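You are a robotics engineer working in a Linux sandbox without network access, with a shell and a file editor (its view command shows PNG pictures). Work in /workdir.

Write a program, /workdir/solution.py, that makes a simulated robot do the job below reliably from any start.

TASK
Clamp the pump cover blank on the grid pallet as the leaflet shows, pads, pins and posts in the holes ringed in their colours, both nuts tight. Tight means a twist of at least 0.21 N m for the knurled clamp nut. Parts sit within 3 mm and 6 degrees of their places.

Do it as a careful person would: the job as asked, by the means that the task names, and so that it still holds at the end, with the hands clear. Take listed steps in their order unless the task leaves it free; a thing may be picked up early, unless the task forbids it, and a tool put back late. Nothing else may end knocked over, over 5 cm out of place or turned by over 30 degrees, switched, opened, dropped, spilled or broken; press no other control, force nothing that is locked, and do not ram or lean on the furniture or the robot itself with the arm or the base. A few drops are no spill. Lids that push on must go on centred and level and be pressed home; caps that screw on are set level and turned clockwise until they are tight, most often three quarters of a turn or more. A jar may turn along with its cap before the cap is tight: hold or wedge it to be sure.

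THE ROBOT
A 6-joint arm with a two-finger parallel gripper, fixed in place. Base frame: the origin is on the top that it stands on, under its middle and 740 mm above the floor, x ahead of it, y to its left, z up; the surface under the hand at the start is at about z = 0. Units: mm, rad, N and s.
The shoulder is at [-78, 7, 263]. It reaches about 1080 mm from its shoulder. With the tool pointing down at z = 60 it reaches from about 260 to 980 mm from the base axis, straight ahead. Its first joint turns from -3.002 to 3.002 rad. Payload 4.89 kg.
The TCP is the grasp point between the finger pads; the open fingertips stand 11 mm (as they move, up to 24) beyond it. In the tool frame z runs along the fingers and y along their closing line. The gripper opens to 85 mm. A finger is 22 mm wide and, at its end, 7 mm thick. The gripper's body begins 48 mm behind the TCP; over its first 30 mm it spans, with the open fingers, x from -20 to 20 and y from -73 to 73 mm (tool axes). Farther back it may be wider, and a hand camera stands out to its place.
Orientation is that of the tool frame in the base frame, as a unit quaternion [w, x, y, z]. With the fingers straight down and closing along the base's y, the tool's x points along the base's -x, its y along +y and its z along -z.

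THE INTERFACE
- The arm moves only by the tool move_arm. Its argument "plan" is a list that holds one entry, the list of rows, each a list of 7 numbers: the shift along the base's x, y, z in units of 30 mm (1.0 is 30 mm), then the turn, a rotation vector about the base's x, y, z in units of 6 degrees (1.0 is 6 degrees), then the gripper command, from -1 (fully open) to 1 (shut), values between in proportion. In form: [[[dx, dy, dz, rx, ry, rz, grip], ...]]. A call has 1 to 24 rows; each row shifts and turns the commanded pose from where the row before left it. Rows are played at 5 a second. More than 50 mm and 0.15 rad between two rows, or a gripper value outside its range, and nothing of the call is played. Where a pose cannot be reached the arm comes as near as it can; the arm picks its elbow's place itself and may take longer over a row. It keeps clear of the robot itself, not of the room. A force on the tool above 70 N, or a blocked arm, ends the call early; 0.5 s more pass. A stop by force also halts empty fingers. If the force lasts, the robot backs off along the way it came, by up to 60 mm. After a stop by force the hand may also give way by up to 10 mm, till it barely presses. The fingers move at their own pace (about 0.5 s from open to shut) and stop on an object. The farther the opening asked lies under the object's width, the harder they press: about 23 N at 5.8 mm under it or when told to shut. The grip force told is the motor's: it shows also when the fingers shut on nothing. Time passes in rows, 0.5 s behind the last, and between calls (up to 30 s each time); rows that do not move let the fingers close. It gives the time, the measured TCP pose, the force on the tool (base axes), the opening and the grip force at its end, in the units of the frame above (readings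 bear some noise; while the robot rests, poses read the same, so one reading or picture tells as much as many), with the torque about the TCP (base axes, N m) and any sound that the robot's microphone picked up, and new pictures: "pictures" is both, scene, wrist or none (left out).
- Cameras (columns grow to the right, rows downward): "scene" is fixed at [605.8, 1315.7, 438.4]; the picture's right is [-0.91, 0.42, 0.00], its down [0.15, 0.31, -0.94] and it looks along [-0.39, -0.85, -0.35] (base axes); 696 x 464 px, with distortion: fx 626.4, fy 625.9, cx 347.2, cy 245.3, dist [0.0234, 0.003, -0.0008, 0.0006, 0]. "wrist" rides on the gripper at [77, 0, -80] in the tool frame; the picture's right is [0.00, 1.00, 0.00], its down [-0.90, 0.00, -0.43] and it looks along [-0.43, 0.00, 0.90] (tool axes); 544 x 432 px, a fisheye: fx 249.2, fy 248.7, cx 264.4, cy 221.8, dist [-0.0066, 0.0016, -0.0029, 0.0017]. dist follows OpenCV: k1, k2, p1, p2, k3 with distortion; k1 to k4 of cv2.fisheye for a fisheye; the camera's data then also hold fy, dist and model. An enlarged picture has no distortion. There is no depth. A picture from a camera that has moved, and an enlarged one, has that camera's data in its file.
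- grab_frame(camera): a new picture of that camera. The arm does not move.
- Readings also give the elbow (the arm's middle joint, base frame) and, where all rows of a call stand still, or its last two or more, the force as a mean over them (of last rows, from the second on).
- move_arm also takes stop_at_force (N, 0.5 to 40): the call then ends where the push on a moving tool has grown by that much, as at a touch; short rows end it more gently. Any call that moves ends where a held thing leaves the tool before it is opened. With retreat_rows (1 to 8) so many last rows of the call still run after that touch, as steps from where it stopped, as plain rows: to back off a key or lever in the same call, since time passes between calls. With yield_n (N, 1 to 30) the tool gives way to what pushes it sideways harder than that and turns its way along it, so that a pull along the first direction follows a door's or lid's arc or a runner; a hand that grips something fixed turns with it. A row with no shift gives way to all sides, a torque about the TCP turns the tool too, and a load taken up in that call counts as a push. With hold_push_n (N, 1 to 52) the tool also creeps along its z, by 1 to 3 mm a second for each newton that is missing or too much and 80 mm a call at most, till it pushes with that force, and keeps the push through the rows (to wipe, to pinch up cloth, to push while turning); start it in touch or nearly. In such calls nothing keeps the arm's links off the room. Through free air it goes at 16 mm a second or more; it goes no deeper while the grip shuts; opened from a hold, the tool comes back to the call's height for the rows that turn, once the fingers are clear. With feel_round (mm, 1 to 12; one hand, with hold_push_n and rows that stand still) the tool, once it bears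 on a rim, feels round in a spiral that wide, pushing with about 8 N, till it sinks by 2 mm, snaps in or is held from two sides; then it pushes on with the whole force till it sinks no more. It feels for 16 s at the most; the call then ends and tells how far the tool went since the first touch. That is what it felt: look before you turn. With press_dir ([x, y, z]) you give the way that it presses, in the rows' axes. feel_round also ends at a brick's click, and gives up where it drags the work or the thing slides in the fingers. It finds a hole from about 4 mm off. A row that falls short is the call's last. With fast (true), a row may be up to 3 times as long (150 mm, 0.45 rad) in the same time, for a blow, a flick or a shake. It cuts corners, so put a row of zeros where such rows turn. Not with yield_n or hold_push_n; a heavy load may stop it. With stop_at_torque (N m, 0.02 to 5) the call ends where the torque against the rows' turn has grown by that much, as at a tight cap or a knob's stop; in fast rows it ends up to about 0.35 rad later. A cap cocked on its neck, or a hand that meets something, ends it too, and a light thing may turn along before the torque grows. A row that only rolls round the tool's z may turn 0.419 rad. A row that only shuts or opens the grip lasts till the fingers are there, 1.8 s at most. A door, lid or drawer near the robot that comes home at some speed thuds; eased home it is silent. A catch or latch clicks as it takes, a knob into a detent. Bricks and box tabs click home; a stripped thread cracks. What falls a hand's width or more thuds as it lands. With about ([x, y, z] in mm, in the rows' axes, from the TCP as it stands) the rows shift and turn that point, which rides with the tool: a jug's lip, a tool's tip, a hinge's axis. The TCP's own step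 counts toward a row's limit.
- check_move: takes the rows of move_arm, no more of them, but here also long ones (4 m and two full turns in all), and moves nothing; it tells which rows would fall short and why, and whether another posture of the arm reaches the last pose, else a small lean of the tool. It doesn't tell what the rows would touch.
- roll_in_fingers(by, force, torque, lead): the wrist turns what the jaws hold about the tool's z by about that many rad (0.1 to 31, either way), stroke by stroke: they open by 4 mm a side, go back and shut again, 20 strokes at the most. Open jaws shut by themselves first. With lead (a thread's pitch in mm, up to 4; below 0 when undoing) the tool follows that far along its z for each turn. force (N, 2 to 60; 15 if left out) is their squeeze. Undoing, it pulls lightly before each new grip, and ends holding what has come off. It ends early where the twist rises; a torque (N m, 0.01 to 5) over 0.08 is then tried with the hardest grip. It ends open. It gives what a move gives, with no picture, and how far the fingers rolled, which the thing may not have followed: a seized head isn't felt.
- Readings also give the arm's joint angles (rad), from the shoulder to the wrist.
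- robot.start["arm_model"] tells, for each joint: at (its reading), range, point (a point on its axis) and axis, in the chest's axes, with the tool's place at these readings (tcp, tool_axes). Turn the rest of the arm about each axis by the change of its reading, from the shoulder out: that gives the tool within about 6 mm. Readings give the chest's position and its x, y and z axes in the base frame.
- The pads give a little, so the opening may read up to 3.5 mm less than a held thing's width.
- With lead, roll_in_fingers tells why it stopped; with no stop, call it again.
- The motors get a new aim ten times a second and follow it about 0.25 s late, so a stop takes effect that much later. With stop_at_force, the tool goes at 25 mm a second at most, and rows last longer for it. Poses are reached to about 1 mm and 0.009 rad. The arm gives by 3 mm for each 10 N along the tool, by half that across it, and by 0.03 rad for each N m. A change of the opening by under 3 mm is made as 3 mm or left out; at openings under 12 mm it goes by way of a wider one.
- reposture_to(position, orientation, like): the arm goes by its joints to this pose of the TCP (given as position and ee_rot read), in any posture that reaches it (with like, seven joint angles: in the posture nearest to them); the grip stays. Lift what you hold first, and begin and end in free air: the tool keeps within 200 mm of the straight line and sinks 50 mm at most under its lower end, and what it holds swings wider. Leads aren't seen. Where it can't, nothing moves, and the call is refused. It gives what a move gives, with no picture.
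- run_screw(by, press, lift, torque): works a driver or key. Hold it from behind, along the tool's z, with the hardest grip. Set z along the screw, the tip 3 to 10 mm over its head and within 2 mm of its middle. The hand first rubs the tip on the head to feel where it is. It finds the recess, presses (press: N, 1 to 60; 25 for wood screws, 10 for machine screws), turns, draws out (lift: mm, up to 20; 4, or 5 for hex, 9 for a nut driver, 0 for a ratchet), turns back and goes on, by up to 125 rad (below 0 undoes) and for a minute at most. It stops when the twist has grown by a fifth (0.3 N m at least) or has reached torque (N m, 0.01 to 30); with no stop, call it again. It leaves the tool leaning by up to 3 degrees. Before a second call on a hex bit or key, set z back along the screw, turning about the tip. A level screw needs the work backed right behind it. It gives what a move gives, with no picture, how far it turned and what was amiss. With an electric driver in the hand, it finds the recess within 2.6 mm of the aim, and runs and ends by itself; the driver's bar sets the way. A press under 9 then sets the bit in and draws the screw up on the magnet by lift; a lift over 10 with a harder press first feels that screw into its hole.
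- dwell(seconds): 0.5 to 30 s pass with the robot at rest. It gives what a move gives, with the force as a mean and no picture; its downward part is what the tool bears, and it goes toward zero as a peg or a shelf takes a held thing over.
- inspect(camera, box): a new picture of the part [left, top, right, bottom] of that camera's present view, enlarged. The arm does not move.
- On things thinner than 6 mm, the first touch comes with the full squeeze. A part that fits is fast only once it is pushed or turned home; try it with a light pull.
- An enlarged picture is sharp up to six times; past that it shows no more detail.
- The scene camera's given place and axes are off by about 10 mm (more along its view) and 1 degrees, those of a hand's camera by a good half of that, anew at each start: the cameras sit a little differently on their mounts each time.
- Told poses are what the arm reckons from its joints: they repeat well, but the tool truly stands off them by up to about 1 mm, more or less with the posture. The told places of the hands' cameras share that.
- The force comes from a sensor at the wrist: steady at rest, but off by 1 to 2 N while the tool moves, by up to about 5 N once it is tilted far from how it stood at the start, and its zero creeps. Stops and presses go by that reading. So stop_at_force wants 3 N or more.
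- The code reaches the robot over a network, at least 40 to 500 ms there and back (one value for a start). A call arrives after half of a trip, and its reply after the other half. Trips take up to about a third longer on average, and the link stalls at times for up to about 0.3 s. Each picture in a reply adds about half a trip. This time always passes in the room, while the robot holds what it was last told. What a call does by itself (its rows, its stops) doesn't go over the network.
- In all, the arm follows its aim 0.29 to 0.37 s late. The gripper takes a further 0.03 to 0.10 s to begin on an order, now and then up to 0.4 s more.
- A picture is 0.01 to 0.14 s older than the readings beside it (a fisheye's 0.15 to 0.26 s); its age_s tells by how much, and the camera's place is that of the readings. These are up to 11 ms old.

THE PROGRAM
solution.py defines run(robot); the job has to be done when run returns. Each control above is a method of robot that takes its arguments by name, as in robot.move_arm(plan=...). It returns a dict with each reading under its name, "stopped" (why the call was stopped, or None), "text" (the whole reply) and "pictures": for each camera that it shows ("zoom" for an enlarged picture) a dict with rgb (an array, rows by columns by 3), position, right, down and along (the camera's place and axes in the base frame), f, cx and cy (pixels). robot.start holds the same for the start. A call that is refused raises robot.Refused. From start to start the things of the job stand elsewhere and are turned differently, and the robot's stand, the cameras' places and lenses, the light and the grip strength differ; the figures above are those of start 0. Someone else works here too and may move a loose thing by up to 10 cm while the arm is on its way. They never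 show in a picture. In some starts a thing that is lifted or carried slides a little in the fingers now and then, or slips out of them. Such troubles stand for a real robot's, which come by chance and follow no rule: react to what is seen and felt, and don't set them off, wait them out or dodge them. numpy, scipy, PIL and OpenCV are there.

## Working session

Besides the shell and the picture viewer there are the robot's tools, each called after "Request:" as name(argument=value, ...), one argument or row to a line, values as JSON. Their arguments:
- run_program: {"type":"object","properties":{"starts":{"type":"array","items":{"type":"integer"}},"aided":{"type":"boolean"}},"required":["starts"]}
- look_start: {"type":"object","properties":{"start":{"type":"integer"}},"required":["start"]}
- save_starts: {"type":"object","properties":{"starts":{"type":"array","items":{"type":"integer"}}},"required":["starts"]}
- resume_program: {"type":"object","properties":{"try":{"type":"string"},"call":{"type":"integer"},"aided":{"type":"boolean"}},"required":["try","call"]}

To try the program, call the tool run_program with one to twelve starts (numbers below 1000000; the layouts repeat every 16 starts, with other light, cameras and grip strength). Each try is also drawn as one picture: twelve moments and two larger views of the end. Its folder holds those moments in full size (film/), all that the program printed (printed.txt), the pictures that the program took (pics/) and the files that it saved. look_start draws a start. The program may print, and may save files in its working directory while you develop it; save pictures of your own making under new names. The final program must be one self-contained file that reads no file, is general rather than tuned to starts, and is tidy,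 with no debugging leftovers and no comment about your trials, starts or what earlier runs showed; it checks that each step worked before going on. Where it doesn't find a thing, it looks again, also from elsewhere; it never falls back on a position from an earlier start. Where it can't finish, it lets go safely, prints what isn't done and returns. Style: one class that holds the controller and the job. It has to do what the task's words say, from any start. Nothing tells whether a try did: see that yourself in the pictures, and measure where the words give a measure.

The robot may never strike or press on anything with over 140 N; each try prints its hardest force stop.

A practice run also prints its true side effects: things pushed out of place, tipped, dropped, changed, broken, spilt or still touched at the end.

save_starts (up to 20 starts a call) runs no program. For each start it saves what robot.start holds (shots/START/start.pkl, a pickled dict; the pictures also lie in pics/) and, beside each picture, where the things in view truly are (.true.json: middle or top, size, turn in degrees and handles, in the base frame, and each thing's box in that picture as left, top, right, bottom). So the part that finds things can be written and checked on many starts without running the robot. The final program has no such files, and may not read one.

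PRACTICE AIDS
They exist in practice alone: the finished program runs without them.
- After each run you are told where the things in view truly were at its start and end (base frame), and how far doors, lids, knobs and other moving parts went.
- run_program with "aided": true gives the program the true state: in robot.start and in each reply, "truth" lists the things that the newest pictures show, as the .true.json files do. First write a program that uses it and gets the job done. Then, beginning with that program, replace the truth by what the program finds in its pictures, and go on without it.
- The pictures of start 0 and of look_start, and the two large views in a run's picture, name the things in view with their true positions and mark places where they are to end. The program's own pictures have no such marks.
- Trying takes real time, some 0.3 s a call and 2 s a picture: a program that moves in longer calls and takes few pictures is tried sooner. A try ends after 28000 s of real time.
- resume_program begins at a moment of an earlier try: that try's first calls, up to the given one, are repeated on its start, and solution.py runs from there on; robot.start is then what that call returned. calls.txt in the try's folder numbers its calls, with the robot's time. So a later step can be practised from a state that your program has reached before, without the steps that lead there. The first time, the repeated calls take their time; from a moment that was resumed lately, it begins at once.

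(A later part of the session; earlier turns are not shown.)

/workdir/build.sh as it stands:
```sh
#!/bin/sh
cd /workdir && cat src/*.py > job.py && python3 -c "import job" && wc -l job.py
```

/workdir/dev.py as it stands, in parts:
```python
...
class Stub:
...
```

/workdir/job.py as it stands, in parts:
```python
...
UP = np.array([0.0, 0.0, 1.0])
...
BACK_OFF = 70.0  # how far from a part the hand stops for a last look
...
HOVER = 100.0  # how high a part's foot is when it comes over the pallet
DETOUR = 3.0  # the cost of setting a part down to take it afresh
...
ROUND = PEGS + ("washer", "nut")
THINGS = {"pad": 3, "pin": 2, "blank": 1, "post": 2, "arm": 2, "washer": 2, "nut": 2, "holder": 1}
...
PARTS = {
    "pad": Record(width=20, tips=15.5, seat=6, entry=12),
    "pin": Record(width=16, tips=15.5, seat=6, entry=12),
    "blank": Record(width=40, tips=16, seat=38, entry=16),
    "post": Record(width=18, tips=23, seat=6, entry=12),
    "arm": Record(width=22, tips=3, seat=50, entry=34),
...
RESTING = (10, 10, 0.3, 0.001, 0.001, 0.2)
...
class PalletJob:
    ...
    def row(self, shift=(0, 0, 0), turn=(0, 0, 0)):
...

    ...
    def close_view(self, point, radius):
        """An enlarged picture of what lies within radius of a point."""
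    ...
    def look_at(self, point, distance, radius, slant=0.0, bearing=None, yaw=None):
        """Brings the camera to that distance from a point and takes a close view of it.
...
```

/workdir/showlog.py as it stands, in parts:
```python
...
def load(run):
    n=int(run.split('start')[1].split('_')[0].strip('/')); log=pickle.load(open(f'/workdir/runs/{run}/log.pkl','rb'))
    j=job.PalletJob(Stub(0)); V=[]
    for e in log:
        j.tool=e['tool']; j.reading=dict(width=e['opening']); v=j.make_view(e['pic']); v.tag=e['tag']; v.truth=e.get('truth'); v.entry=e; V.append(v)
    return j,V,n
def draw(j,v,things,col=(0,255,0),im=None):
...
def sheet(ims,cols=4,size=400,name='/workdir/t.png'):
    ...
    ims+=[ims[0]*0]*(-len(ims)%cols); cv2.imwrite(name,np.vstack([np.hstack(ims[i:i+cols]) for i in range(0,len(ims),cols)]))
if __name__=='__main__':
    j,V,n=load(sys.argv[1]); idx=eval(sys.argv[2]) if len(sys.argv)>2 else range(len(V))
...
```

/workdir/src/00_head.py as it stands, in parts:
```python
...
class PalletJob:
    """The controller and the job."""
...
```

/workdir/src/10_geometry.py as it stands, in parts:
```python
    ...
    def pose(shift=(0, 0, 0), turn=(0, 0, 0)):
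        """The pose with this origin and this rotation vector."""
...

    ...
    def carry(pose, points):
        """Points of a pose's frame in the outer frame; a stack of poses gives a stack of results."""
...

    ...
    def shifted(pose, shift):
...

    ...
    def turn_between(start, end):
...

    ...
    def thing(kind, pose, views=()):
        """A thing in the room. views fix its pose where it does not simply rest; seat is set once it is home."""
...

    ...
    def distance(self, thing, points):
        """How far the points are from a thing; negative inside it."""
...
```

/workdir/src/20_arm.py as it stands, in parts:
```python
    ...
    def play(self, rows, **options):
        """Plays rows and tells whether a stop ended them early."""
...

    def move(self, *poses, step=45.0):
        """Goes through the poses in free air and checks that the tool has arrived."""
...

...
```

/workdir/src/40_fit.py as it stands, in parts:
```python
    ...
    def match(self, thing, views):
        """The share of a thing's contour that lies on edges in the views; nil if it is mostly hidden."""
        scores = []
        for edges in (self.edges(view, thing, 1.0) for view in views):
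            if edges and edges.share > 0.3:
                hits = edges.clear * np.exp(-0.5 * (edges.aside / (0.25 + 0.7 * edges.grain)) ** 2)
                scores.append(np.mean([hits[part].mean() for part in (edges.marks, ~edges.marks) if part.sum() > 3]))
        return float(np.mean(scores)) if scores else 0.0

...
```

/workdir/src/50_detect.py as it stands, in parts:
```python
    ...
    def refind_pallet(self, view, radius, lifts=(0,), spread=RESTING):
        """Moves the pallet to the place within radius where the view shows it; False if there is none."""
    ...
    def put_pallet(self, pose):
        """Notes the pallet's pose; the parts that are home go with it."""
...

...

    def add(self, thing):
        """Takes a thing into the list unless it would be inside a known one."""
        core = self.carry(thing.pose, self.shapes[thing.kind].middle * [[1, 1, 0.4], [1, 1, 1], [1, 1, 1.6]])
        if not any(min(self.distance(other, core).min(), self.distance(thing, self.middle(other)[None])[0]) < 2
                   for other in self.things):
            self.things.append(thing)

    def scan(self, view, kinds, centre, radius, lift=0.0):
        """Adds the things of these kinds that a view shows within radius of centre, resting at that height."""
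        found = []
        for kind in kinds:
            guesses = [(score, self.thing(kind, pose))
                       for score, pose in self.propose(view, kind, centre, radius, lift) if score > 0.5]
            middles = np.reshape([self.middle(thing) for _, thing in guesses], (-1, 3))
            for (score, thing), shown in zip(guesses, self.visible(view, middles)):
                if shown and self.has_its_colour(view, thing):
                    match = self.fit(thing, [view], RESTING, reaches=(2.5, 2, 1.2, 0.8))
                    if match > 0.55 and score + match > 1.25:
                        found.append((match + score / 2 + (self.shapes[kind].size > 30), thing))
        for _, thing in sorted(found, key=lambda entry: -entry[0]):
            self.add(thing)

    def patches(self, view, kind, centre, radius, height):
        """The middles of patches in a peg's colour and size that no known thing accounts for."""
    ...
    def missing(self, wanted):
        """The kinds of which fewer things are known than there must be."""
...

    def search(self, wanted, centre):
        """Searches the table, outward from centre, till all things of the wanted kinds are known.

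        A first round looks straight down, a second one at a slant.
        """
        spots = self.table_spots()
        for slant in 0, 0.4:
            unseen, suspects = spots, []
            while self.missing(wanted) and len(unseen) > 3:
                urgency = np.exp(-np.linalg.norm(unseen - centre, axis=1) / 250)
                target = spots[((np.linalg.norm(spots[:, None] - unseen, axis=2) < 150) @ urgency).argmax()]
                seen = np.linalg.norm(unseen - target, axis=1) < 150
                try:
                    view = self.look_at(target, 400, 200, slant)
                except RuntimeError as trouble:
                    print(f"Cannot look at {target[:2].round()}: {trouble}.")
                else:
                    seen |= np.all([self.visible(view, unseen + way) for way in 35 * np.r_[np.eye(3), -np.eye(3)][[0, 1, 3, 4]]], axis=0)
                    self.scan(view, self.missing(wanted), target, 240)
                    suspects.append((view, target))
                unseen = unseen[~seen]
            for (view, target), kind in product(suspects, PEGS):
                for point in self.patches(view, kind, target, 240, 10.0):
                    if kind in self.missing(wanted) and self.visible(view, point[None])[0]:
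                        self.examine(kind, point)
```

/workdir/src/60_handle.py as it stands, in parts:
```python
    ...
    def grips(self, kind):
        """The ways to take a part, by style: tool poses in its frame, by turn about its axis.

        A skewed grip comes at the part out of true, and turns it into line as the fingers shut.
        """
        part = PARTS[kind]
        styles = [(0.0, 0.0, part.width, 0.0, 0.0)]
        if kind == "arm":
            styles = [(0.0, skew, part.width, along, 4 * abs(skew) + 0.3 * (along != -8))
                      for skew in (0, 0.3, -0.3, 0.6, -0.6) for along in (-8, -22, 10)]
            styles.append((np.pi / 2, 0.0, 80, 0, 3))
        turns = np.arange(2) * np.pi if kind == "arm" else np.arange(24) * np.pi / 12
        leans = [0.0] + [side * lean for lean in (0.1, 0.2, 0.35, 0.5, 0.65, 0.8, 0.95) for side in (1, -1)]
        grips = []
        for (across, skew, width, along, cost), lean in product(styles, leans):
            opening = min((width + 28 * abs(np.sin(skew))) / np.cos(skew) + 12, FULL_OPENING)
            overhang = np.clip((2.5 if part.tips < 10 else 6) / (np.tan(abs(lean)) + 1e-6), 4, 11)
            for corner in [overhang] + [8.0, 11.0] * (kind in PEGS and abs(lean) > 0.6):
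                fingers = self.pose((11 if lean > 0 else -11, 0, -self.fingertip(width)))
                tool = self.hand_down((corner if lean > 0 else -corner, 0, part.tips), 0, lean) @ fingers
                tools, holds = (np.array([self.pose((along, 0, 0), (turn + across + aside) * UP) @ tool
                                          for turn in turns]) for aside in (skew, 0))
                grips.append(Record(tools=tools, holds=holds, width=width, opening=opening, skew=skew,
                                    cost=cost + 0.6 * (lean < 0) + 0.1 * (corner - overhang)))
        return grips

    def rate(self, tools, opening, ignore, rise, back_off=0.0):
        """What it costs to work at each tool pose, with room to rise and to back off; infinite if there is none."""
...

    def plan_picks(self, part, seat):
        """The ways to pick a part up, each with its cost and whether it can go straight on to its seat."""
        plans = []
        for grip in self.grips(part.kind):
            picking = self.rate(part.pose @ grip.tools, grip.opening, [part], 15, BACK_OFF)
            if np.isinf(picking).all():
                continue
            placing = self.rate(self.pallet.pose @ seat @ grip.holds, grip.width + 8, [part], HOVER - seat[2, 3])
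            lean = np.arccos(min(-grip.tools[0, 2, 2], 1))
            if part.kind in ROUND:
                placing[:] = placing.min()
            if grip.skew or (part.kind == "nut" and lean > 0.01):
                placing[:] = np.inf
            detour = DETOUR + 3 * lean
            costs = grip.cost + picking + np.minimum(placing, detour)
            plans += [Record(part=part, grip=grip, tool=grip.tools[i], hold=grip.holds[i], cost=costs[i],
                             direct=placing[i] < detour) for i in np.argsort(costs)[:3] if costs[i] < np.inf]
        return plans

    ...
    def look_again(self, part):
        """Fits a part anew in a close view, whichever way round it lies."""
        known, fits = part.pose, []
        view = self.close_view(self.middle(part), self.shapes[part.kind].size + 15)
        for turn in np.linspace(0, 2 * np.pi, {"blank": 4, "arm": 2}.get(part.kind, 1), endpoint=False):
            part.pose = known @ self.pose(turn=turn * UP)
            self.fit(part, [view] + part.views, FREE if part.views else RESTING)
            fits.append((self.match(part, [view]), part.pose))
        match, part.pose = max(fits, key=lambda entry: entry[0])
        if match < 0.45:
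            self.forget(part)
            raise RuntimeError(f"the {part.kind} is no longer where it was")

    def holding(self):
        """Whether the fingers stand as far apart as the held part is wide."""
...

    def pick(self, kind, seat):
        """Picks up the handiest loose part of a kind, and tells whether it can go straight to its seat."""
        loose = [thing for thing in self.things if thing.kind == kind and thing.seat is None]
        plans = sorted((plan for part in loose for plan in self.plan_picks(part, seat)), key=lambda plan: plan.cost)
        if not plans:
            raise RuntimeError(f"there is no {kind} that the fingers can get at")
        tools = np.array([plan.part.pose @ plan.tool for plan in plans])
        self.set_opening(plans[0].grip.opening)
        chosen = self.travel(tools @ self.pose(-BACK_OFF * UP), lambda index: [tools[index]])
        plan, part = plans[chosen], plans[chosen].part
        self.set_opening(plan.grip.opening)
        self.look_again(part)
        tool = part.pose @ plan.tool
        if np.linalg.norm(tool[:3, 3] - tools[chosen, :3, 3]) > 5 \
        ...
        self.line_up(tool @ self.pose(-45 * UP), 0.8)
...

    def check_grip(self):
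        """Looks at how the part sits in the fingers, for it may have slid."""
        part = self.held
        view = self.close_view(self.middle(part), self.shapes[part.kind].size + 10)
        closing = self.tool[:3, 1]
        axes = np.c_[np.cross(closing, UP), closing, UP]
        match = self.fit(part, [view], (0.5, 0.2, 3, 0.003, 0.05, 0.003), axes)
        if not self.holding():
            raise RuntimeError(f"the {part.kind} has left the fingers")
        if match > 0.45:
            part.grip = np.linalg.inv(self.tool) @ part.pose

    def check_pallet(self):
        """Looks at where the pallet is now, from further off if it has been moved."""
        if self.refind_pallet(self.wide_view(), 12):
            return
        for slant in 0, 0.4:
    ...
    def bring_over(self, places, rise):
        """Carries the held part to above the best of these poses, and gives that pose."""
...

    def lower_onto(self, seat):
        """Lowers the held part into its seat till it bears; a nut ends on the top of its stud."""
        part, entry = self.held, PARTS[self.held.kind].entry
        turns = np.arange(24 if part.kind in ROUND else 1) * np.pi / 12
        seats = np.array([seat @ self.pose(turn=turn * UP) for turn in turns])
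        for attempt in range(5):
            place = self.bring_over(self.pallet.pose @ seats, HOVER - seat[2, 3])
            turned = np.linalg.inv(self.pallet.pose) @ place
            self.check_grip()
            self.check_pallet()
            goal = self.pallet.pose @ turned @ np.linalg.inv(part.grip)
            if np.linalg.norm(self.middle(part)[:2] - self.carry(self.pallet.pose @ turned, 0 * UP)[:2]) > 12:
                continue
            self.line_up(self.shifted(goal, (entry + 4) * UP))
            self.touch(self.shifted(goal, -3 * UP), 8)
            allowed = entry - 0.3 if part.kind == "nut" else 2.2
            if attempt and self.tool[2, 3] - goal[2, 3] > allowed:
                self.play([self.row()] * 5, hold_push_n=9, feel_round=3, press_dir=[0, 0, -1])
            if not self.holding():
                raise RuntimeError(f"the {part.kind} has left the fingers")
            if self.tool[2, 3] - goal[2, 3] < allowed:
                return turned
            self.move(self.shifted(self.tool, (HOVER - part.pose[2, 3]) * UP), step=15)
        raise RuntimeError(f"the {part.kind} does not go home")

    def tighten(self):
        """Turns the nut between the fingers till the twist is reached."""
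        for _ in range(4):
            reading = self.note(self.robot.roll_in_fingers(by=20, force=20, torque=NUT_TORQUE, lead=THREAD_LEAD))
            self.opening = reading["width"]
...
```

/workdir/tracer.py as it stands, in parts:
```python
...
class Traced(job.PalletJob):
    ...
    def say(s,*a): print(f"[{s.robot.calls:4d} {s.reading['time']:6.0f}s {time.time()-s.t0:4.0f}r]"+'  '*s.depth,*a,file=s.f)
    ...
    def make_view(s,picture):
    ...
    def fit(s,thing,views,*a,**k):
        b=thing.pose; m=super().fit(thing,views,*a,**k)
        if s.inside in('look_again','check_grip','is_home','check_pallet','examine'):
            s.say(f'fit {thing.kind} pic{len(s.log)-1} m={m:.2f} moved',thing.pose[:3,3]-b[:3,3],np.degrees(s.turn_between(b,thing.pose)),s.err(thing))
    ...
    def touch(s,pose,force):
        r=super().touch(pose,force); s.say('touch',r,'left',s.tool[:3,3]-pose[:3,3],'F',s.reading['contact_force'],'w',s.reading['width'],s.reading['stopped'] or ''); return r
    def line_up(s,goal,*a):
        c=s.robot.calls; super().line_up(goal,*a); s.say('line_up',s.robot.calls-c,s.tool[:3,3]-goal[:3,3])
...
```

```bash
cd /workdir && head -150 runs/014_start0/trace.txt | cut -c1-170
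```

```text
[   0      0s    0r] find_pallet
[   4      7s    7r] find_leaflet
[  13     21s   18r] measure_pallet
[  14     21s   18r]   refused way to [169.68 366.33 257.03]
[  15     21s   19r]   refused way to [169.68 366.33 257.03]
[  16     21s   19r]   refused way to [194.09 360.12 253.76]
[  17     21s   19r]   refused way to [194.09 360.12 253.76]
[  35     50s   41r] search  
[  38     57s   47r]   add pad [330.28 450.26  16.43] err [-0.72 -1.74  0.43] tilt 0
[  38     57s   47r]   add post [286.12 393.69  25.73] err [-0.88 -1.31 -0.27] tilt 0
[  38     57s   47r]   add pin [263.73 328.98  23.75] err [-1.27 -1.02 -0.25] tilt 0
[  38     57s   47r]   add pad [ -9.27 409.3   16.44] err [-0.27  1.3   0.44] tilt 0
[  38     57s   47r]   add pad [ 86.92 407.74  16.46] err [-0.08  0.74  0.46] tilt 0
[  38     57s   47r]   add washer [106.55 640.5    4.85] err [ 1.55 -0.5  -0.15] tilt 0
[  38     57s   47r]   add post [ 86.08 491.9   25.74] err [ 1.08  0.9  -0.26] tilt 0
[  38     57s   47r]   add washer [294.49 389.12   4.84] err [ 189.49 -251.88   -0.16] tilt 0
[  41     63s   53r]   add holder [148.79 190.69   8.55] 
[  41     63s   53r]   add pin [356.24 252.7   23.75] err [ 0.24 -0.3  -0.25] tilt 0
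[  44     71s   59r]   add blank [277.2  672.83  16.94] err [-0.8  -0.17 -0.06] tilt 0
[  44     71s   59r]   add arm [208.69 821.68   7.99] err [ 2.69  0.68 -0.01] tilt 0
[  47     77s   65r]   add arm [-69.25 734.25   8.  ] err [-0.25  0.25 -0.  ] tilt 0
[  47     77s   65r]   add nut [ 47.4  730.6    8.25] err [-0.6  -1.4   1.25] tilt 0
[  47     77s   65r]   add nut [ 48.34 571.13   8.25] err [-1.66 -0.87  1.25] tilt 0
[  47     77s   65r] mount pad 
[  52     91s   75r]   fit pad pic14 m=0.88 moved [ 0.04 -1.36  0.06] [-0.    0.    1.81] err [-0.23 -0.06  0.5 ] tilt 0
[  53     93s   76r]   line_up 1 [ 0.4  -0.14  0.02]
[  54     97s   78r]   touch False left [0.4  0.16 0.42] F [0.0, 0.0, 0.4] w 32.0 
[  55     99s   80r]   shut w 19.6 lean 0.0 at [ -8.7 408.1  40.6]
[  59    104s   85r]   fit pad pic15 m=0.79 moved [-0.42  0.08 -0.26] [0.1  0.22 0.  ] err [-0.87  0.21  0.24] tilt 1
[  60    104s   86r]   fit pallet pic16 m=0.78 moved [ 0.53  0.46 -0.02] [ 0.   -0.   -0.07] err [0.12 0.01 0.23] tilt 0
[  62    108s   90r]   line_up 2 [0.08 0.23 0.11]
[  63    110s   91r]   touch True left [-0.42 -0.27 12.71] F [-0.6, -1.5, -1.2] w 19.6 stopped in row 5: the force on the tool changed by as much as was asked; the comman
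[  67    114s   96r]   fit pad pic17 m=0.78 moved [-0.18  0.13 -0.47] [-0.02 -0.17  0.  ] err [-1.45  0.08 -0.43] tilt 1
[  68    114s   97r]   fit pallet pic18 m=0.79 moved [ 0.01  0.14 -0.01] [-0.   -0.    0.04] err [0.12 0.15 0.24] tilt 0
[  72    122s  103r]   line_up 4 [-0.65 -0.24  0.14]
[  73    123s  105r]   touch True left [-0.15  0.76 13.44] F [-0.2, -1.1, 0.2] w 19.6 stopped in row 4: the force on the tool changed by as much as was asked; the command
[  78    132s  112r]   fit pad pic19 m=0.91 moved [ 0.05 -0.4  -0.04] [-0.    0.02 -0.01] err [-0.17  0.12  0.39] tilt 0
[  78    132s  112r] mount pad 
[  83    141s  119r]   fit pad pic20 m=0.87 moved [-0.33 -0.7  -0.  ] [-0.    0.   -1.77] err [-0.41  0.05  0.45] tilt 0
[  84    143s  120r]   line_up 1 [0.28 0.15 0.47]
[  85    147s  121r]   touch False left [-0.02  0.05  0.77] F [0.2, 0.1, 0.8] w 31.6 
[  86    149s  123r]   shut w 20.0 lean 0.0 at [ 86.6 407.1  40.9]
[  90    153s  127r]   fit pad pic21 m=0.85 moved [-0.87  0.17 -0.71] [ 0.01  0.65 -0.01] err [-1.03  0.17  0.24] tilt 1
[  91    153s  128r]   fit pallet pic22 m=0.70 moved [ 0.15  0.54 -0.  ] [-0.   -0.    0.04] err [0.27 0.69 0.25] tilt 0
[  92    156s  130r]   line_up 1 [-0.14  0.05 -0.92]
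[  93    158s  133r]   touch True left [-0.94 -0.65 12.28] F [-0.2, -0.3, -0.9] w 20.0 stopped in row 5: the force on the tool changed by as much as was asked; the comman
[  97    162s  137r]   fit pad pic23 m=0.87 moved [-0.19 -0.03 -0.3 ] [ 0.  -0.1 -0. ] err [-1.45  0.33 -0.77] tilt 0
[  98    162s  138r]   fit pallet pic24 m=0.71 moved [-0.07  0.27  0.01] [-0. -0. -0.] err [0.2  0.97 0.26] tilt 0
[ 102    170s  144r]   line_up 4 [ 0.76  0.64 -0.33]
[ 103    172s  146r]   touch True left [-0.74 -0.86 11.87] F [-1.6, -0.2, -0.5] w 20.0 stopped in row 5: the force on the tool changed by as much as was asked; the comman
[ 108    186s  163r]   fit pad pic25 m=0.88 moved [-0.53 -0.5   0.07] [0.01 0.02 0.  ] err [-0.65  0.19  0.53] tilt 0
[ 108    186s  163r] mount pad 
[ 113    194s  169r]   fit pad pic26 m=0.88 moved [ 0.02  1.55 -0.01] [0.   0.   0.09] err [-0.7  -0.19  0.41] tilt 0
[ 114    196s  170r]   line_up 1 [ 0.77 -0.    0.21]
[ 115    200s  172r]   touch False left [ 0.47 -0.01  0.31] F [-0.3, -0.3, 0.4] w 31.6 
[ 116    202s  174r]   shut w 20.0 lean 0.0 at [330.7 451.8  40.3]
[ 120    209s  182r]   fit pad pic27 m=0.77 moved [-0.27 -0.01 -0.95] [-1.69 -0.48  0.01] err [-0.45  0.85 -0.55] tilt 0
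[ 121    209s  183r]   fit pallet pic28 m=0.78 moved [-0.04  1.61 -0.  ] [ 0.    0.   -0.03] err [ 0.16 -0.43  0.25] tilt 0
[ 122    212s  186r]   line_up 1 [-0.01  0.17  0.35]
[ 123    215s  189r]   touch True left [-0.51  0.47  2.25] F [-0.7, 0.3, 0.8] w 20.0 stopped in row 7: the force on the tool changed by as much as was asked; the commande
[ 127    220s  196r]   fit pad pic29 m=0.78 moved [-0.43 -0.08  0.01] [0.03 0.01 0.01] err [ 0.04 -0.46  0.45] tilt 0
[ 127    220s  196r] mount pin 
[ 132    229s  207r]   fit pin pic30 m=0.85 moved [0.99 0.9  0.02] [-0.    0.   -2.11] err [-0.28 -0.12 -0.23] tilt 0
[ 133    231s  208r]   line_up 1 [ 0.65 -0.39 -0.38]
[ 134    235s  211r]   touch False left [ 0.45 -0.68 -0.08] F [0.1, -0.6, 0.4] w 28.0 
[ 135    237s  213r]   shut w 16.0 lean 0.0 at [265.3 329.3  40.1]
[ 139    242s  219r]   fit pin pic31 m=0.81 moved [-0.02  0.11 -0.04] [ 0.04 -0.    0.  ] err [ 0.23 -0.17 -0.87] tilt 0
[ 140    242s  221r]   fit pallet pic32 m=0.80 moved [ 0.38 -0.24 -0.02] [ 0.  0. -0.] err [ 0.54 -0.67  0.23] tilt 0
[ 141    246s  223r]   line_up 1 [ 0.08  0.33 -0.3 ]
[ 142    248s  226r]   touch True left [-0.02  0.03  2.5 ] F [-0.1, -0.3, 1.1] w 16.0 stopped in row 7: the force on the tool changed by as much as was asked; the command
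[ 146    253s  230r]   fit pin pic33 m=0.80 moved [-0.4  -0.02  0.06] [-0.03 -0.02  0.  ] err [ 0.1  -0.33 -0.22] tilt 0
[ 146    253s  230r] mount pin 
[ 151    262s  237r]   fit pin pic34 m=0.86 moved [-0.49  0.12  0.02] [-0.    0.01 -0.21] err [-0.25 -0.17 -0.23] tilt 0
[ 152    264s  239r]   line_up 1 [ 0.1   0.17 -0.67]
[ 153    268s  241r]   touch False left [ 0.51  0.67 -0.07] F [-0.4, -0.4, 0.7] w 27.6 
[ 154    271s  243r]   shut w 15.6 lean 1.0 at [356.1 253.4  39.9]
[ 159    280s  253r]   fit pin pic35 m=0.78 moved [-0.31  0.08  1.16] [-0.09 -0.01  0.  ] err [-0.12 -0.05  1.04] tilt 1
[ 160    280s  254r]   fit pallet pic36 m=0.69 moved [-0.58  0.8   0.04] [0.   0.   0.04] err [-0.05  0.13  0.29] tilt 0
[ 161    283s  256r]   line_up 1 [-0.05 -0.05  0.25]
[ 162    285s  259r]   touch True left [-0.15  0.15  3.75] F [0.2, -0.4, 1.0] w 15.6 stopped in row 7: the force on the tool changed by as much as was asked; the commande
[ 166    290s  264r]   fit pin pic37 m=0.87 moved [-0.45  0.08  0.14] [-0.02 -0.03 -0.01] err [-0.21 -0.08 -0.07] tilt 0
[ 166    290s  264r] mount blank 
[ 171    299s  271r]   fit blank pic38 m=0.76 moved [ 0.01 -0.23 -0.24] [-0.   -0.    0.18] err [-0.8  -0.39 -0.3 ] tilt 0
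[ 171    299s  271r]   fit blank pic38 m=0.34 moved [ 0.25 -0.28  0.  ] [ 0.    0.   -0.51] err [-0.55 -0.45 -0.06] tilt 0
[ 171    299s  271r]   fit blank pic38 m=0.49 moved [-0.06 -0.15 -0.21] [-0.   -0.    0.31] err [-0.86 -0.32 -0.27] tilt 0
[ 171    299s  271r]   fit blank pic38 m=0.35 moved [ 0.25 -0.28  0.  ] [ 0.    0.   -0.57] err [-0.55 -0.44 -0.06] tilt 0
[ 172    301s  273r]   line_up 1 [ 0.3   0.19 -0.76]
[ 173    305s  276r]   touch False left [0.5  0.69 1.44] F [0.3, -0.1, 0.5] w 51.6 
[ 174    307s  277r]   shut w 40.0 lean 0.0 at [277.7 673.2  40.1]
[ 178    312s  283r]   fit blank pic39 m=0.68 moved [-0.6   0.33 -0.66] [0.13 0.44 0.02] err [-1.08 -0.53 -1.06] tilt 1
[ 179    312s  285r]   fit pallet pic40 m=0.70 moved [ 0.09  0.05 -0.03] [ 0.    0.   -0.02] err [0.04 0.19 0.22] tilt 0
[ 181    317s  288r]   line_up 2 [-0.16 -0.09  0.21]
[ 182    319s  291r]   touch False left [0.34 0.61 2.41] F [-1.2, -1.8, 3.0] w 40.0 
[ 186    325s  296r]   fit blank pic41 m=0.62 moved [ 0.13  0.21 -0.13] [-0.01 -0.02  0.01] err [-0.83 -0.58 -0.21] tilt 0
[ 186    325s  296r] mount post 
[ 191    335s  303r]   fit post pic42 m=0.84 moved [-1.35 -0.45  0.02] [-0.   -0.    1.35] err [-0.27  0.45 -0.24] tilt 0
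[ 193    338s  305r]   line_up 2 [-0.43 -0.65  0.29]
[ 194    342s  307r]   touch False left [-0.23 -0.75 -0.31] F [0.4, 0.0, 0.6] w 29.6 
[ 195    344s  308r]   shut w 18.0 lean 1.0 at [ 84.5 490.7  47.2]
[ 199    350s  314r]   fit post pic43 m=0.77 moved [ 0.01  0.07 -1.25] [-0.46 -0.17 -0.  ] err [ 0.11  0.5  -1.08] tilt 1
[ 200    350s  315r]   fit pallet pic44 m=0.72 moved [ 1.39 -0.52 -0.01] [-0.   -0.   -0.78] err [ 1.43 -0.33  0.24] tilt 0
[ 202    354s  319r]   line_up 2 [ 0.25 -0.19  0.17]
[ 203    356s  322r]   touch True left [-0.55  0.51 11.77] F [-3.0, 0.8, -1.1] w 18.0 stopped in row 5: the force on the tool changed by as much as was asked; the command
[ 207    360s  328r]   fit post pic45 m=0.79 moved [-0.05 -0.09 -0.35] [-0.35 -0.13  0.  ] err [-0.23  0.83 -2.44] tilt 1
[ 208    360s  330r]   fit pallet pic46 m=0.74 moved [ 0.14 -0.32 -0.02] [-0.   -0.   -0.13] err [ 1.57 -0.66  0.23] tilt 0
[ 212    368s  336r]   line_up 4 [-0.01 -0.37  0.33]
[ 213    370s  339r]   touch True left [-0.41  1.03 11.23] F [-0.3, 0.1, -1.2] w 18.0 stopped in row 5: the force on the tool changed by as much as was asked; the command
[ 218    388s  369r]   fit post pic47 m=0.74 moved [-0.36  0.12  0.11] [-0.06 -0.03  0.  ] err [ 0.1  -0.48 -0.16] tilt 0
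[ 218    388s  369r] mount post 
[ 223    397s  376r]   fit post pic48 m=0.81 moved [ 0.48  1.03 -0.  ] [-0.    0.   -3.81] err [-0.4  -0.28 -0.27] tilt 0
[ 224    399s  377r]   line_up 1 [-0.21  0.18 -0.28]
[ 225    403s  379r]   touch False left [ 0.2  -0.02 -0.28] F [-0.7, -0.4, 0.7] w 29.6 
[ 226    405s  380r]   shut w 18.0 lean 0.0 at [286.8 394.8  47.5]
[ 230    410s  384r]   fit post pic49 m=0.80 moved [-0.06  0.22 -0.27] [-0.22 -0.08  0.  ] err [-0.41  0.35 -0.24] tilt 0
[ 231    410s  386r]   fit pallet pic50 m=0.79 moved [-1.89  0.12  0.02] [ 0.   0.  -0.7] err [-0.32 -0.54  0.27] tilt 0
[ 232    413s  388r]   line_up 1 [-0.29  0.03 -0.51]
[ 233    416s  391r]   touch True left [-0.09  0.73  2.69] F [-0.7, 0.1, 0.7] w 18.0 stopped in row 7: the force on the tool changed by as much as was asked; the commande
[ 237    421s  397r]   fit post pic51 m=0.78 moved [-0.03  0.06 -0.01] [-0.01  0.01 -0.01] err [ 0.53 -0.45 -0.24] tilt 0
[ 237    421s  397r] mount arm 
[ 243    443s  420r]   fit arm pic52 m=0.53 moved [-1.6  -0.96 -0.01] [0.   0.   0.04] err [ 1.09 -0.28 -0.02] tilt 0
[ 243    443s  420r]   fit arm pic52 m=0.22 moved [-0.54 -1.05  0.01] [ 0.    0.   -0.94] err [ 2.14 -0.37  0.  ] tilt 0
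[ 244    445s  421r]   line_up 1 [-0.23  0.11  0.28]
[ 245    449s  423r]   touch False left [-0.13 -0.19  0.58] F [-0.3, -0.4, 0.3] w 33.6 
[ 246    451s  424r]   shut w 22.0 lean 0.0 at [199.1 822.   28.2]
[ 251    460s  434r]   fit arm pic53 m=0.79 moved [ 0.04  0.26 -1.86] [-0.92  0.01 -0.05] err [-0.26  0.61 -1.06] tilt 0
[ 255    464s  443r]   fit pallet pic55 m=0.74 moved [0.3  0.18 0.03] [-0.    0.   -0.05] err [-0.02 -0.36  0.28] tilt 0
[ 258    468s  447r]   fit arm pic56 m=0.80 moved [-0.1   0.03 -0.35] [ 0.03 -0.01 -0.1 ] err [ 0.    1.3  -1.36] tilt 1
[ 262    472s  453r]   fit pallet pic58 m=0.74 moved [ 0.08 -0.01  0.02] [-0.    0.   -0.04] err [ 0.06 -0.38  0.27] tilt 0
[ 265    477s  457r]   fit arm pic59 m=0.80 moved [-0.06  0.18  0.3 ] [ 0.11 -0.01 -0.06] err [ 0.47  1.3  -1.79] tilt 1
[ 269    481s  462r]   fit pallet pic61 m=0.74 moved [-0.04 -0.07  0.02] [-0.    0.   -0.04] err [ 0.03 -0.46  0.27] tilt 0
[ 272    485s  466r]   fit arm pic62 m=0.79 moved [ 0.38  0.13 -0.47] [ 0.14  0.03 -0.03] err [ 0.26  1.45 -1.98] tilt 1
[ 276    490s  472r]   fit pallet pic64 m=0.74 moved [-0.1   0.02  0.02] [-0.    0.   -0.02] err [-0.08 -0.44  0.27] tilt 0
[ 279    494s  476r]   fit arm pic65 m=0.80 moved [-0.18  0.07  0.14] [ 0.15 -0.02 -0.08] err [-0.05  0.5  -1.25] tilt 1
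[ 283    498s  482r]   fit pallet pic67 m=0.74 moved [-0.04 -0.18  0.01] [-0.    0.   -0.01] err [-0.11 -0.61  0.26] tilt 0
[ 283    498s  482r]   !! lower_onto RuntimeError('the arm does not go home')
[ 283    498s  482r] recover
[ 283    498s  482r]   set_aside
[ 286    502s  487r]     fit arm pic68 m=0.82 moved [ 0.35  0.05 -0.06] [ 0.59  0.03 -0.04] err [ 0.35  1.2  -1.93] tilt 0
[ 288    507s  492r]     touch True left [0.15 0.06 4.27] F [-0.1, -0.9, -1.8] w 22.0 stopped in row 9: the force on the tool changed by as much as was asked; the command
[ 291    512s  495r] mount arm 
[ 296    527s  514r]   fit arm pic69 m=0.75 moved [-0.66 -1.27 -0.13] [ 0.   -0.   -0.21] err [-0.23 -0.29 -0.13] tilt 0
[ 296    527s  514r]   fit arm pic69 m=0.35 moved [-0.64 -1.01 -0.04] [-0.   -0.   -0.14] err [-0.22 -0.03 -0.04] tilt 0
[ 297    529s  515r]   line_up 1 [-0.34 -0.41  0.19]
[ 298    533s  518r]   touch False left [ 0.06 -0.11  0.19] F [0.4, -0.5, 0.1] w 34.4 
[ 299    536s  520r]   shut w 22.0 lean 0.0 at [305.8 578.5  27.7]
[ 303    541s  528r]   fit arm pic70 m=0.77 moved [-0.04  0.46 -1.05] [-0.98  0.01 -0.05] err [-0.33  0.32 -0.93] tilt 1
[ 307    545s  535r]   fit pallet pic72 m=0.75 moved [0.08 0.18 0.02] [-0.    0.    0.04] err [-0.04 -0.43  0.27] tilt 0
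[ 310    550s  539r]   fit arm pic73 m=0.77 moved [ 0.11  0.57 -0.25] [ 0.27  0.   -0.07] err [ 0.56  0.57 -1.13] tilt 2
[ 314    554s  545r]   fit pallet pic75 m=0.75 moved [ 0.21 -0.07  0.02] [-0.    0.   -0.01] err [ 0.17 -0.5   0.27] tilt 0
[ 317    558s  549r]   fit arm pic76 m=0.80 moved [ 0.04  0.33 -0.41] [ 0.28 -0.   -0.05] err [ 0.05  1.25 -1.59] tilt 1
```

```bash
cd /workdir && cat > showrun.py <<'EOF'
import sys; from dev import *
from showlog import draw, sheet
def load(run):
    import glob
    d=glob.glob(f'/workdir/runs/{run}*')[0]; log=pickle.load(open(d+'/log.pkl','rb')); j=job.PalletJob(Stub(0))
    def at(i):
        e=log[i]; j.tool=e['tool']; j.reading=dict(width=e['opening']); j.camera_fix=e['fix']; v=j.make_view(e['pic']); v.truth=e['truth']
        j.things=[j.thing(k,p) for k,p,_,_ in e['things']]; j.held=None
        for t,x in zip(j.things,e['things']):
            if t.kind=='pallet': j.pallet=t
            if x[3]: j.held=t
        for t,x in zip(j.things,e['things']):
            if x[2]: t.seat=np.linalg.inv(j.pallet.pose)@t.pose
        return v
    return j,at,log
if __name__=='__main__':
    j,at,log=load(sys.argv[1]); ims=[]
    for i in eval(sys.argv[2]):
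        v=at(i); im=draw(j,v,[t for t in j.things if t.kind not in('stand','leaflet') and (len(sys.argv)<4 or t.kind in sys.argv[3])]); cv2.putText(im,str(i),(5,25),0,0.8,(0,255,255),2); ims.append(im)
    sheet(ims,cols=min(3,len(ims)),size=500)
EOF
python3 showrun.py 014 "[15,21,44,53,54,28]" none
```

```text
(no output)
```

View /workdir/t.png

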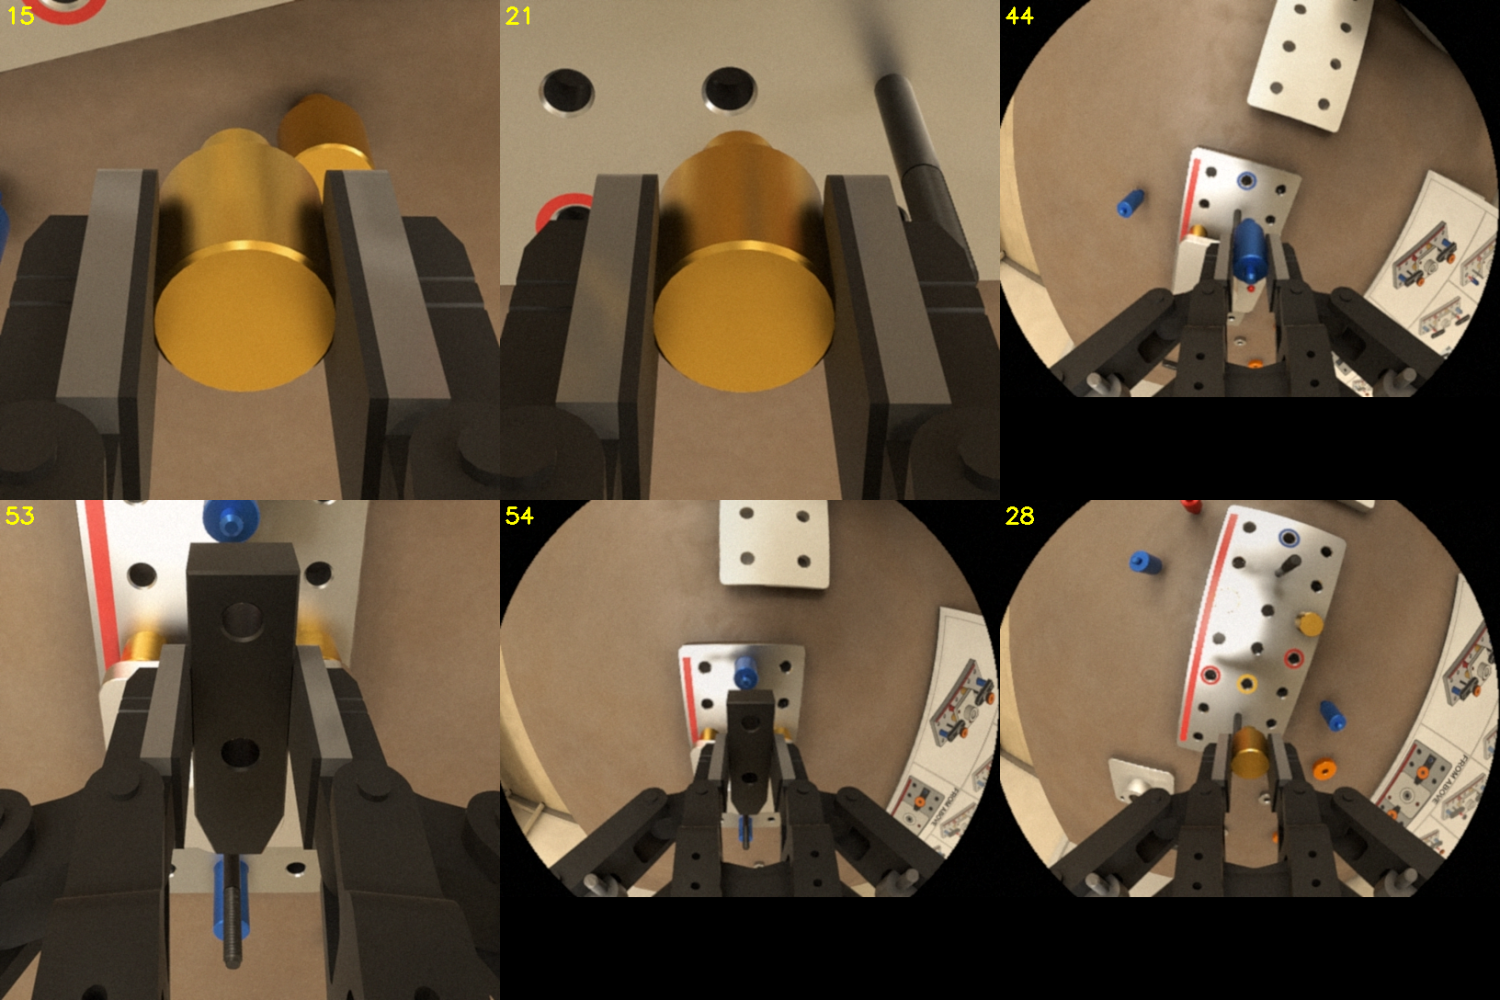

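```bash
cd /workdir && cat > ed.py <<'EOF'
def sub(f,a,b):
    f='/workdir/src/'+f; s=open(f).read(); assert s.count(a)==1,(f,a,s.count(a)); open(f,'w').write(s.replace(a,b))
def meth(f,name,new):
    import re
    f='/workdir/src/'+f; s=open(f).read()
    m=re.search(r'(    @staticmethod\n)?    def '+name+r'\(.*?(?=\n    def |\n    @|\n    # ---|\Z)',s,re.S); assert m,name
    open(f,'w').write(s[:m.start()]+(new.strip('\n')+'\n' if new else '')+s[m.end()+(0 if new else 1):])
EOF
python3 - <<'EOF'
from ed import *
F='60_handle.py'
meth(F,'check_grip','''
    def check_grip(self):
        """Takes a view past the fingers, and corrects the grip if it shows that the part has slid."""
        part = self.held
        view = self.close_view(self.carry(self.tool, np.array([20.0, 0, 40])), 130)
        if not self.holding():
            raise RuntimeError(f"the {part.kind} has left the fingers")
        closing, known = self.tool[:3, 1], part.pose
        axes = np.c_[np.cross(closing, UP), closing, UP]
        match = self.fit(part, [view], (1, 0.2, 3, 0.003, 0.08, 0.003), axes, (4, 3, 2, 1.5, 1, 0.7))
        slide = np.r_[(part.pose - known)[:3, 3] @ axes, self.turn_between(known, part.pose) @ closing]
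        if match > 0.45 and (abs(slide) > (1.5, 1.5, 2.5, 0.04)).any():
            part.grip = np.linalg.inv(self.tool) @ part.pose
        part.pose = self.tool @ part.grip
        return view
''')
meth(F,'check_pallet','''
    def check_pallet(self, view):
        """Tells whether a view shows the pallet in its place; if not, it is looked for from further off."""
        known = self.pallet.pose
        in_place = self.fit(self.pallet, [view], (1.5, 1.5, 0.1, 1e-4, 1e-4, 0.003), reaches=(2, 1.5, 1, 0.7)) > 0.55
        self.put_pallet(self.pallet.pose if in_place else known)
        if not in_place and not any(self.refind_pallet(self.look_at(known[:3, 3], 380, 240, slant), 130)
                                    for slant in (0, 0.4)):
            raise RuntimeError("the pallet is not to be seen")
        return in_place
''')
meth(F,'lower_onto','''
    def lower_onto(self, seat):
        """Lowers the held part into its seat till it bears; a nut ends on the top of its stud."""
        part, entry = self.held, PARTS[self.held.kind].entry
        turns = np.arange(24 if part.kind in ROUND else 1) * np.pi / 12
        seats = np.array([seat @ self.pose(turn=turn * UP) for turn in turns])
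        allowed = entry - 0.5 if part.kind == "nut" else 3.5
        found_afresh = False
        for _ in range(5):
            turned = np.linalg.inv(self.pallet.pose) @ self.bring_over(self.pallet.pose @ seats, HOVER - seat[2, 3])
            view = self.check_grip()
            found_afresh = not found_afresh and not self.check_pallet(view)
            if found_afresh:
                continue
            goal = self.pallet.pose @ turned @ np.linalg.inv(part.grip)
            self.line_up(self.shifted(goal, (entry + 4) * UP))
            self.touch(self.shifted(goal, -5 * UP), 9)
            if self.holding() and self.tool[2, 3] - goal[2, 3] > allowed:
                self.feel_round()
            if not self.holding():
                raise RuntimeError(f"the {part.kind} has left the fingers")
            if self.tool[2, 3] - goal[2, 3] < allowed:
                return turned
            self.move(self.shifted(self.tool, (HOVER - part.pose[2, 3]) * UP), step=15)
        raise RuntimeError(f"the {part.kind} does not go home")

    def feel_round(self):
        self.play([self.row()] * 5, hold_push_n=9, feel_round=3, press_dir=[0, 0, -1])
''')
meth(F,'plan_picks','''
    def plan_picks(self, parts, seat):
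        """The best ways to pick up one of the parts, each with whether it can go straight on to the seat."""
        plans = []
        for grip, part in product(sorted(self.grips(parts[0].kind), key=lambda grip: grip.cost + 6 * grip.lean), parts):
            if len(plans) > 12 and grip.cost + 6 * grip.lean > min(plan.cost for plan in plans) + 2.5:
                break
            picking = self.rate(part.pose @ grip.tools, grip.opening, [part], 15, BACK_OFF)
            if np.isinf(picking).all():
                continue
            placing = self.rate(self.pallet.pose @ seat @ grip.holds, grip.width + 8, [part], HOVER - seat[2, 3])
            if part.kind in ROUND:
                placing[:] = placing.min()
            if grip.skew or (part.kind == "nut" and grip.lean):
                placing[:] = np.inf
            detour = DETOUR + 3 * grip.lean
            costs = grip.cost + picking + np.minimum(placing, detour)
            plans += [Record(part=part, grip=grip, tool=grip.tools[i], hold=grip.holds[i], cost=costs[i],
                             direct=placing[i] < detour) for i in np.argsort(costs)[:3] if costs[i] < np.inf]
        return sorted(plans, key=lambda plan: plan.cost)
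''')
sub(F,'''skew=skew,
                                    cost''','''skew=skew, lean=abs(lean),
                                    cost''')
sub(F,'''        plans = sorted((plan for part in loose for plan in self.plan_picks(part, seat)), key=lambda plan: plan.cost)
''','''        plans = loose and self.plan_picks(loose, seat)
''')
sub(F,"FREE if part.views else RESTING)","FREE if part.views else RESTING, reaches=(4, 3, 3, 2, 1, 0.7))")
sub('40_fit.py','edges.share > 0.3','edges.share > (0.1 if thing is self.pallet else 0.3)')
F='50_detect.py'
meth(F,'add','''
    def add(self, thing):
        """Takes a thing into the list unless it would be inside a known one."""
        def core(item):
            shape = self.shapes[item.kind]
            return self.carry(item.pose, np.vstack([shape.middle, 0.8 * shape.corners + 0.2 * shape.middle]))

        if all(min(self.distance(other, core(thing)).min(), self.distance(thing, core(other)).min()) > 0
               for other in self.things):
            self.things.append(thing)
''')
sub(F,'''            self.add(thing)

    def patches''','''            if self.match(thing, [view]) > 0.55:
                self.add(thing)

    def patches''')
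sub(F,'self.scan(view, self.missing(wanted), target, 240)','self.scan(view, THINGS, target, 240)')
EOF
./build.sh; python3 - <<'EOF'
s=open('/workdir/tracer.py').read()
s=s.replace("    def line_up(","    def feel_round(s):\n        b=s.tool; super().feel_round(); s.say('feel',s.tool[:3,3]-b[:3,3],s.reading['stopped'] or '')\n    def line_up(").replace("s.reading['stopped'] or ''); return r","(s.reading['stopped'] or '')[:70].split(':')[-1].replace(' the force on the tool changed by as much as was ask','')); return r")
open('/workdir/tracer.py','w').write(s)
EOF
```

```text
1178 job.py
```

Request:
run_program(
  starts=[0,2],
  aided=true,
)

```text
start 0: the program ran to its end; ended at 1084 s after 346 calls; force stops 0; side effects: none; picture: runs/015_start0/film.png
truly, at the start (base frame, mm): rest pad middle [331.0, 452.0, 16.0], turned 111.0 degrees; rest pad middle [87.0, 407.0, 16.0], turned 93.0 degrees; rest pad middle [-9.0, 408.0, 16.0], turned -173.0 degrees; locating pin middle [356.0, 253.0, 24.0], turned -84.0 degrees; locating pin middle [265.0, 330.0, 24.0], turned 139.0 degrees; heel post middle [85.0, 491.0, 26.0], turned 0.0 degrees; heel post middle [287.0, 395.0, 26.0], turned 129.0 degrees; pump cover blank middle [278.0, 673.0, 17.0], turned 93.0 degrees; clamp arm middle [206.0, 821.0, 8.0], turned 170.0 degrees; thick washer middle [105.0, 641.0, 5.0], turned 89.0 degrees; clamp arm middle [-69.0, 734.0, 8.0], turned 157.0 degrees; thick washer middle [148.0, 741.0, 5.0], turned 32.0 degrees; knurled clamp nut middle [48.0, 732.0, 7.0], turned -123.0 degrees; knurled clamp nut middle [50.0, 572.0, 7.0], turned 159.0 degrees; pallet leaflet middle [-155.0, 469.0, 133.0], turned 94.0 degrees; grid pallet middle [178.0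, 450.0, 42.0], turned 90.0 degrees
truly, at the end (base frame, mm): rest pad middle [174.0, 485.0, 22.0], turned 45.0 degrees; rest pad middle [209.0, 415.0, 22.0], turned 107.0 degrees; locating pin middle [210.0, 485.0, 30.0], turned -127.0 degrees; locating pin middle [139.0, 450.0, 30.0], turned 157.0 degrees; heel post middle [174.0, 345.0, 32.0], turned -88.0 degrees; heel post middle [174.0, 555.0, 32.0], turned 145.0 degrees; pump cover blank middle [175.0, 450.0, 55.0], turned 90.0 degrees; clamp arm middle [174.0, 374.0, 58.0], turned -90.0 degrees; thick washer middle [174.0, 380.0, 71.0], turned 75.0 degrees; clamp arm middle [175.0, 525.0, 58.0], turned 90.0 degrees; thick washer middle [175.0, 519.0, 71.0], turned 17.0 degrees; knurled clamp nut middle [175.0, 520.0, 83.0], turned 171.0 degrees; knurled clamp nut middle [174.0, 380.0, 83.0], turned -41.0 degrees; grid pallet middle [177.0, 450.0, 42.0], turned 90.0 degrees; pallet leaflet middle [-155.0, 469.0, 133.0], turned 94.0 degrees; pin holder middle [150.0, 190.0, 9.0], turned 90.0 degrees
Trouble with a pad: the pad lies otherwise than it seemed.
The blank is clamped and both nuts are tight.

start 2: the program ran to its end; ended at 531 s after 294 calls; force stops 0; side effects: none; picture: runs/015_start2/film.png
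truly, at the start (base frame, mm): rest pad middle [460.0, -61.0, 16.0], turned -27.0 degrees; rest pad middle [725.0, -31.0, 16.0], turned 10.0 degrees; rest pad middle [654.0, -299.0, 16.0], turned -55.0 degrees; locating pin middle [514.0, -268.0, 24.0], turned 97.0 degrees; locating pin middle [598.0, -258.0, 24.0], turned -98.0 degrees; heel post middle [757.0, -273.0, 9.0], turned -13.0 degrees; heel post middle [806.0, -72.0, 26.0], turned 84.0 degrees; pump cover blank middle [270.0, -90.0, 17.0], turned -145.0 degrees; clamp arm middle [304.0, -316.0, 8.0], turned -159.0 degrees; thick washer middle [147.0, -437.0, 5.0], turned -24.0 degrees; clamp arm middle [166.0, -122.0, 8.0], turned -85.0 degrees; thick washer middle [294.0, -231.0, 5.0], turned -166.0 degrees; knurled clamp nut middle [552.0, -316.0, 7.0], turned -69.0 degrees; knurled clamp nut middle [195.0, -271.0, 7.0], turned 156.0 degrees; pallet leaflet middle [543.0, -476.0, 133.0], turned 178.0 degrees
truly, at the end (base frame, mm): rest pad middle [535.0, -210.0, 22.0], turned -20.0 degrees; rest pad middle [535.0, -140.0, 22.0], turned -24.0 degrees; locating pin middle [500.0, -210.0, 30.0], turned 98.0 degrees; locating pin middle [465.0, -140.0, 30.0], turned -33.0 degrees; heel post middle [757.0, -273.0, 9.0], turned -13.0 degrees; heel post middle [605.0, -175.0, 32.0], turned 79.0 degrees; pump cover blank middle [501.0, -175.0, 55.0], turned -180.0 degrees; clamp arm middle [304.0, -316.0, 8.0], turned -159.0 degrees; thick washer middle [147.0, -437.0, 5.0], turned -24.0 degrees; clamp arm middle [166.0, -122.0, 8.0], turned -85.0 degrees; thick washer middle [294.0, -231.0, 5.0], turned -166.0 degrees; knurled clamp nut middle [552.0, -316.0, 7.0], turned -69.0 degrees; knurled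 clamp nut middle [195.0, -271.0, 7.0], turned 156.0 degrees; grid pallet middle [500.0, -172.0, 42.0], turned -180.0 degrees; pin holder middle [793.0, -210.0, 9.0], turned 162.0 degrees; pallet leaflet middle [543.0, -476.0, 133.0], turned 178.0 degrees
Trouble with a post: there is no post that the fingers can get at.
Trouble with a post: there is no post that the fingers can get at.
Trouble with a post: there is no post that the fingers can get at.
Trouble with a post: there is no post that the fingers can get at.
Trouble with a post: there is no post that the fingers can get at.
Trouble with a post: there is no post that the fingers can get at.
Trouble with a post: there is no post that the fingers can get at.
Stopped: a post could not be mounted. Not mounted: post, arm, arm, washer, washer, nut, nut.
```

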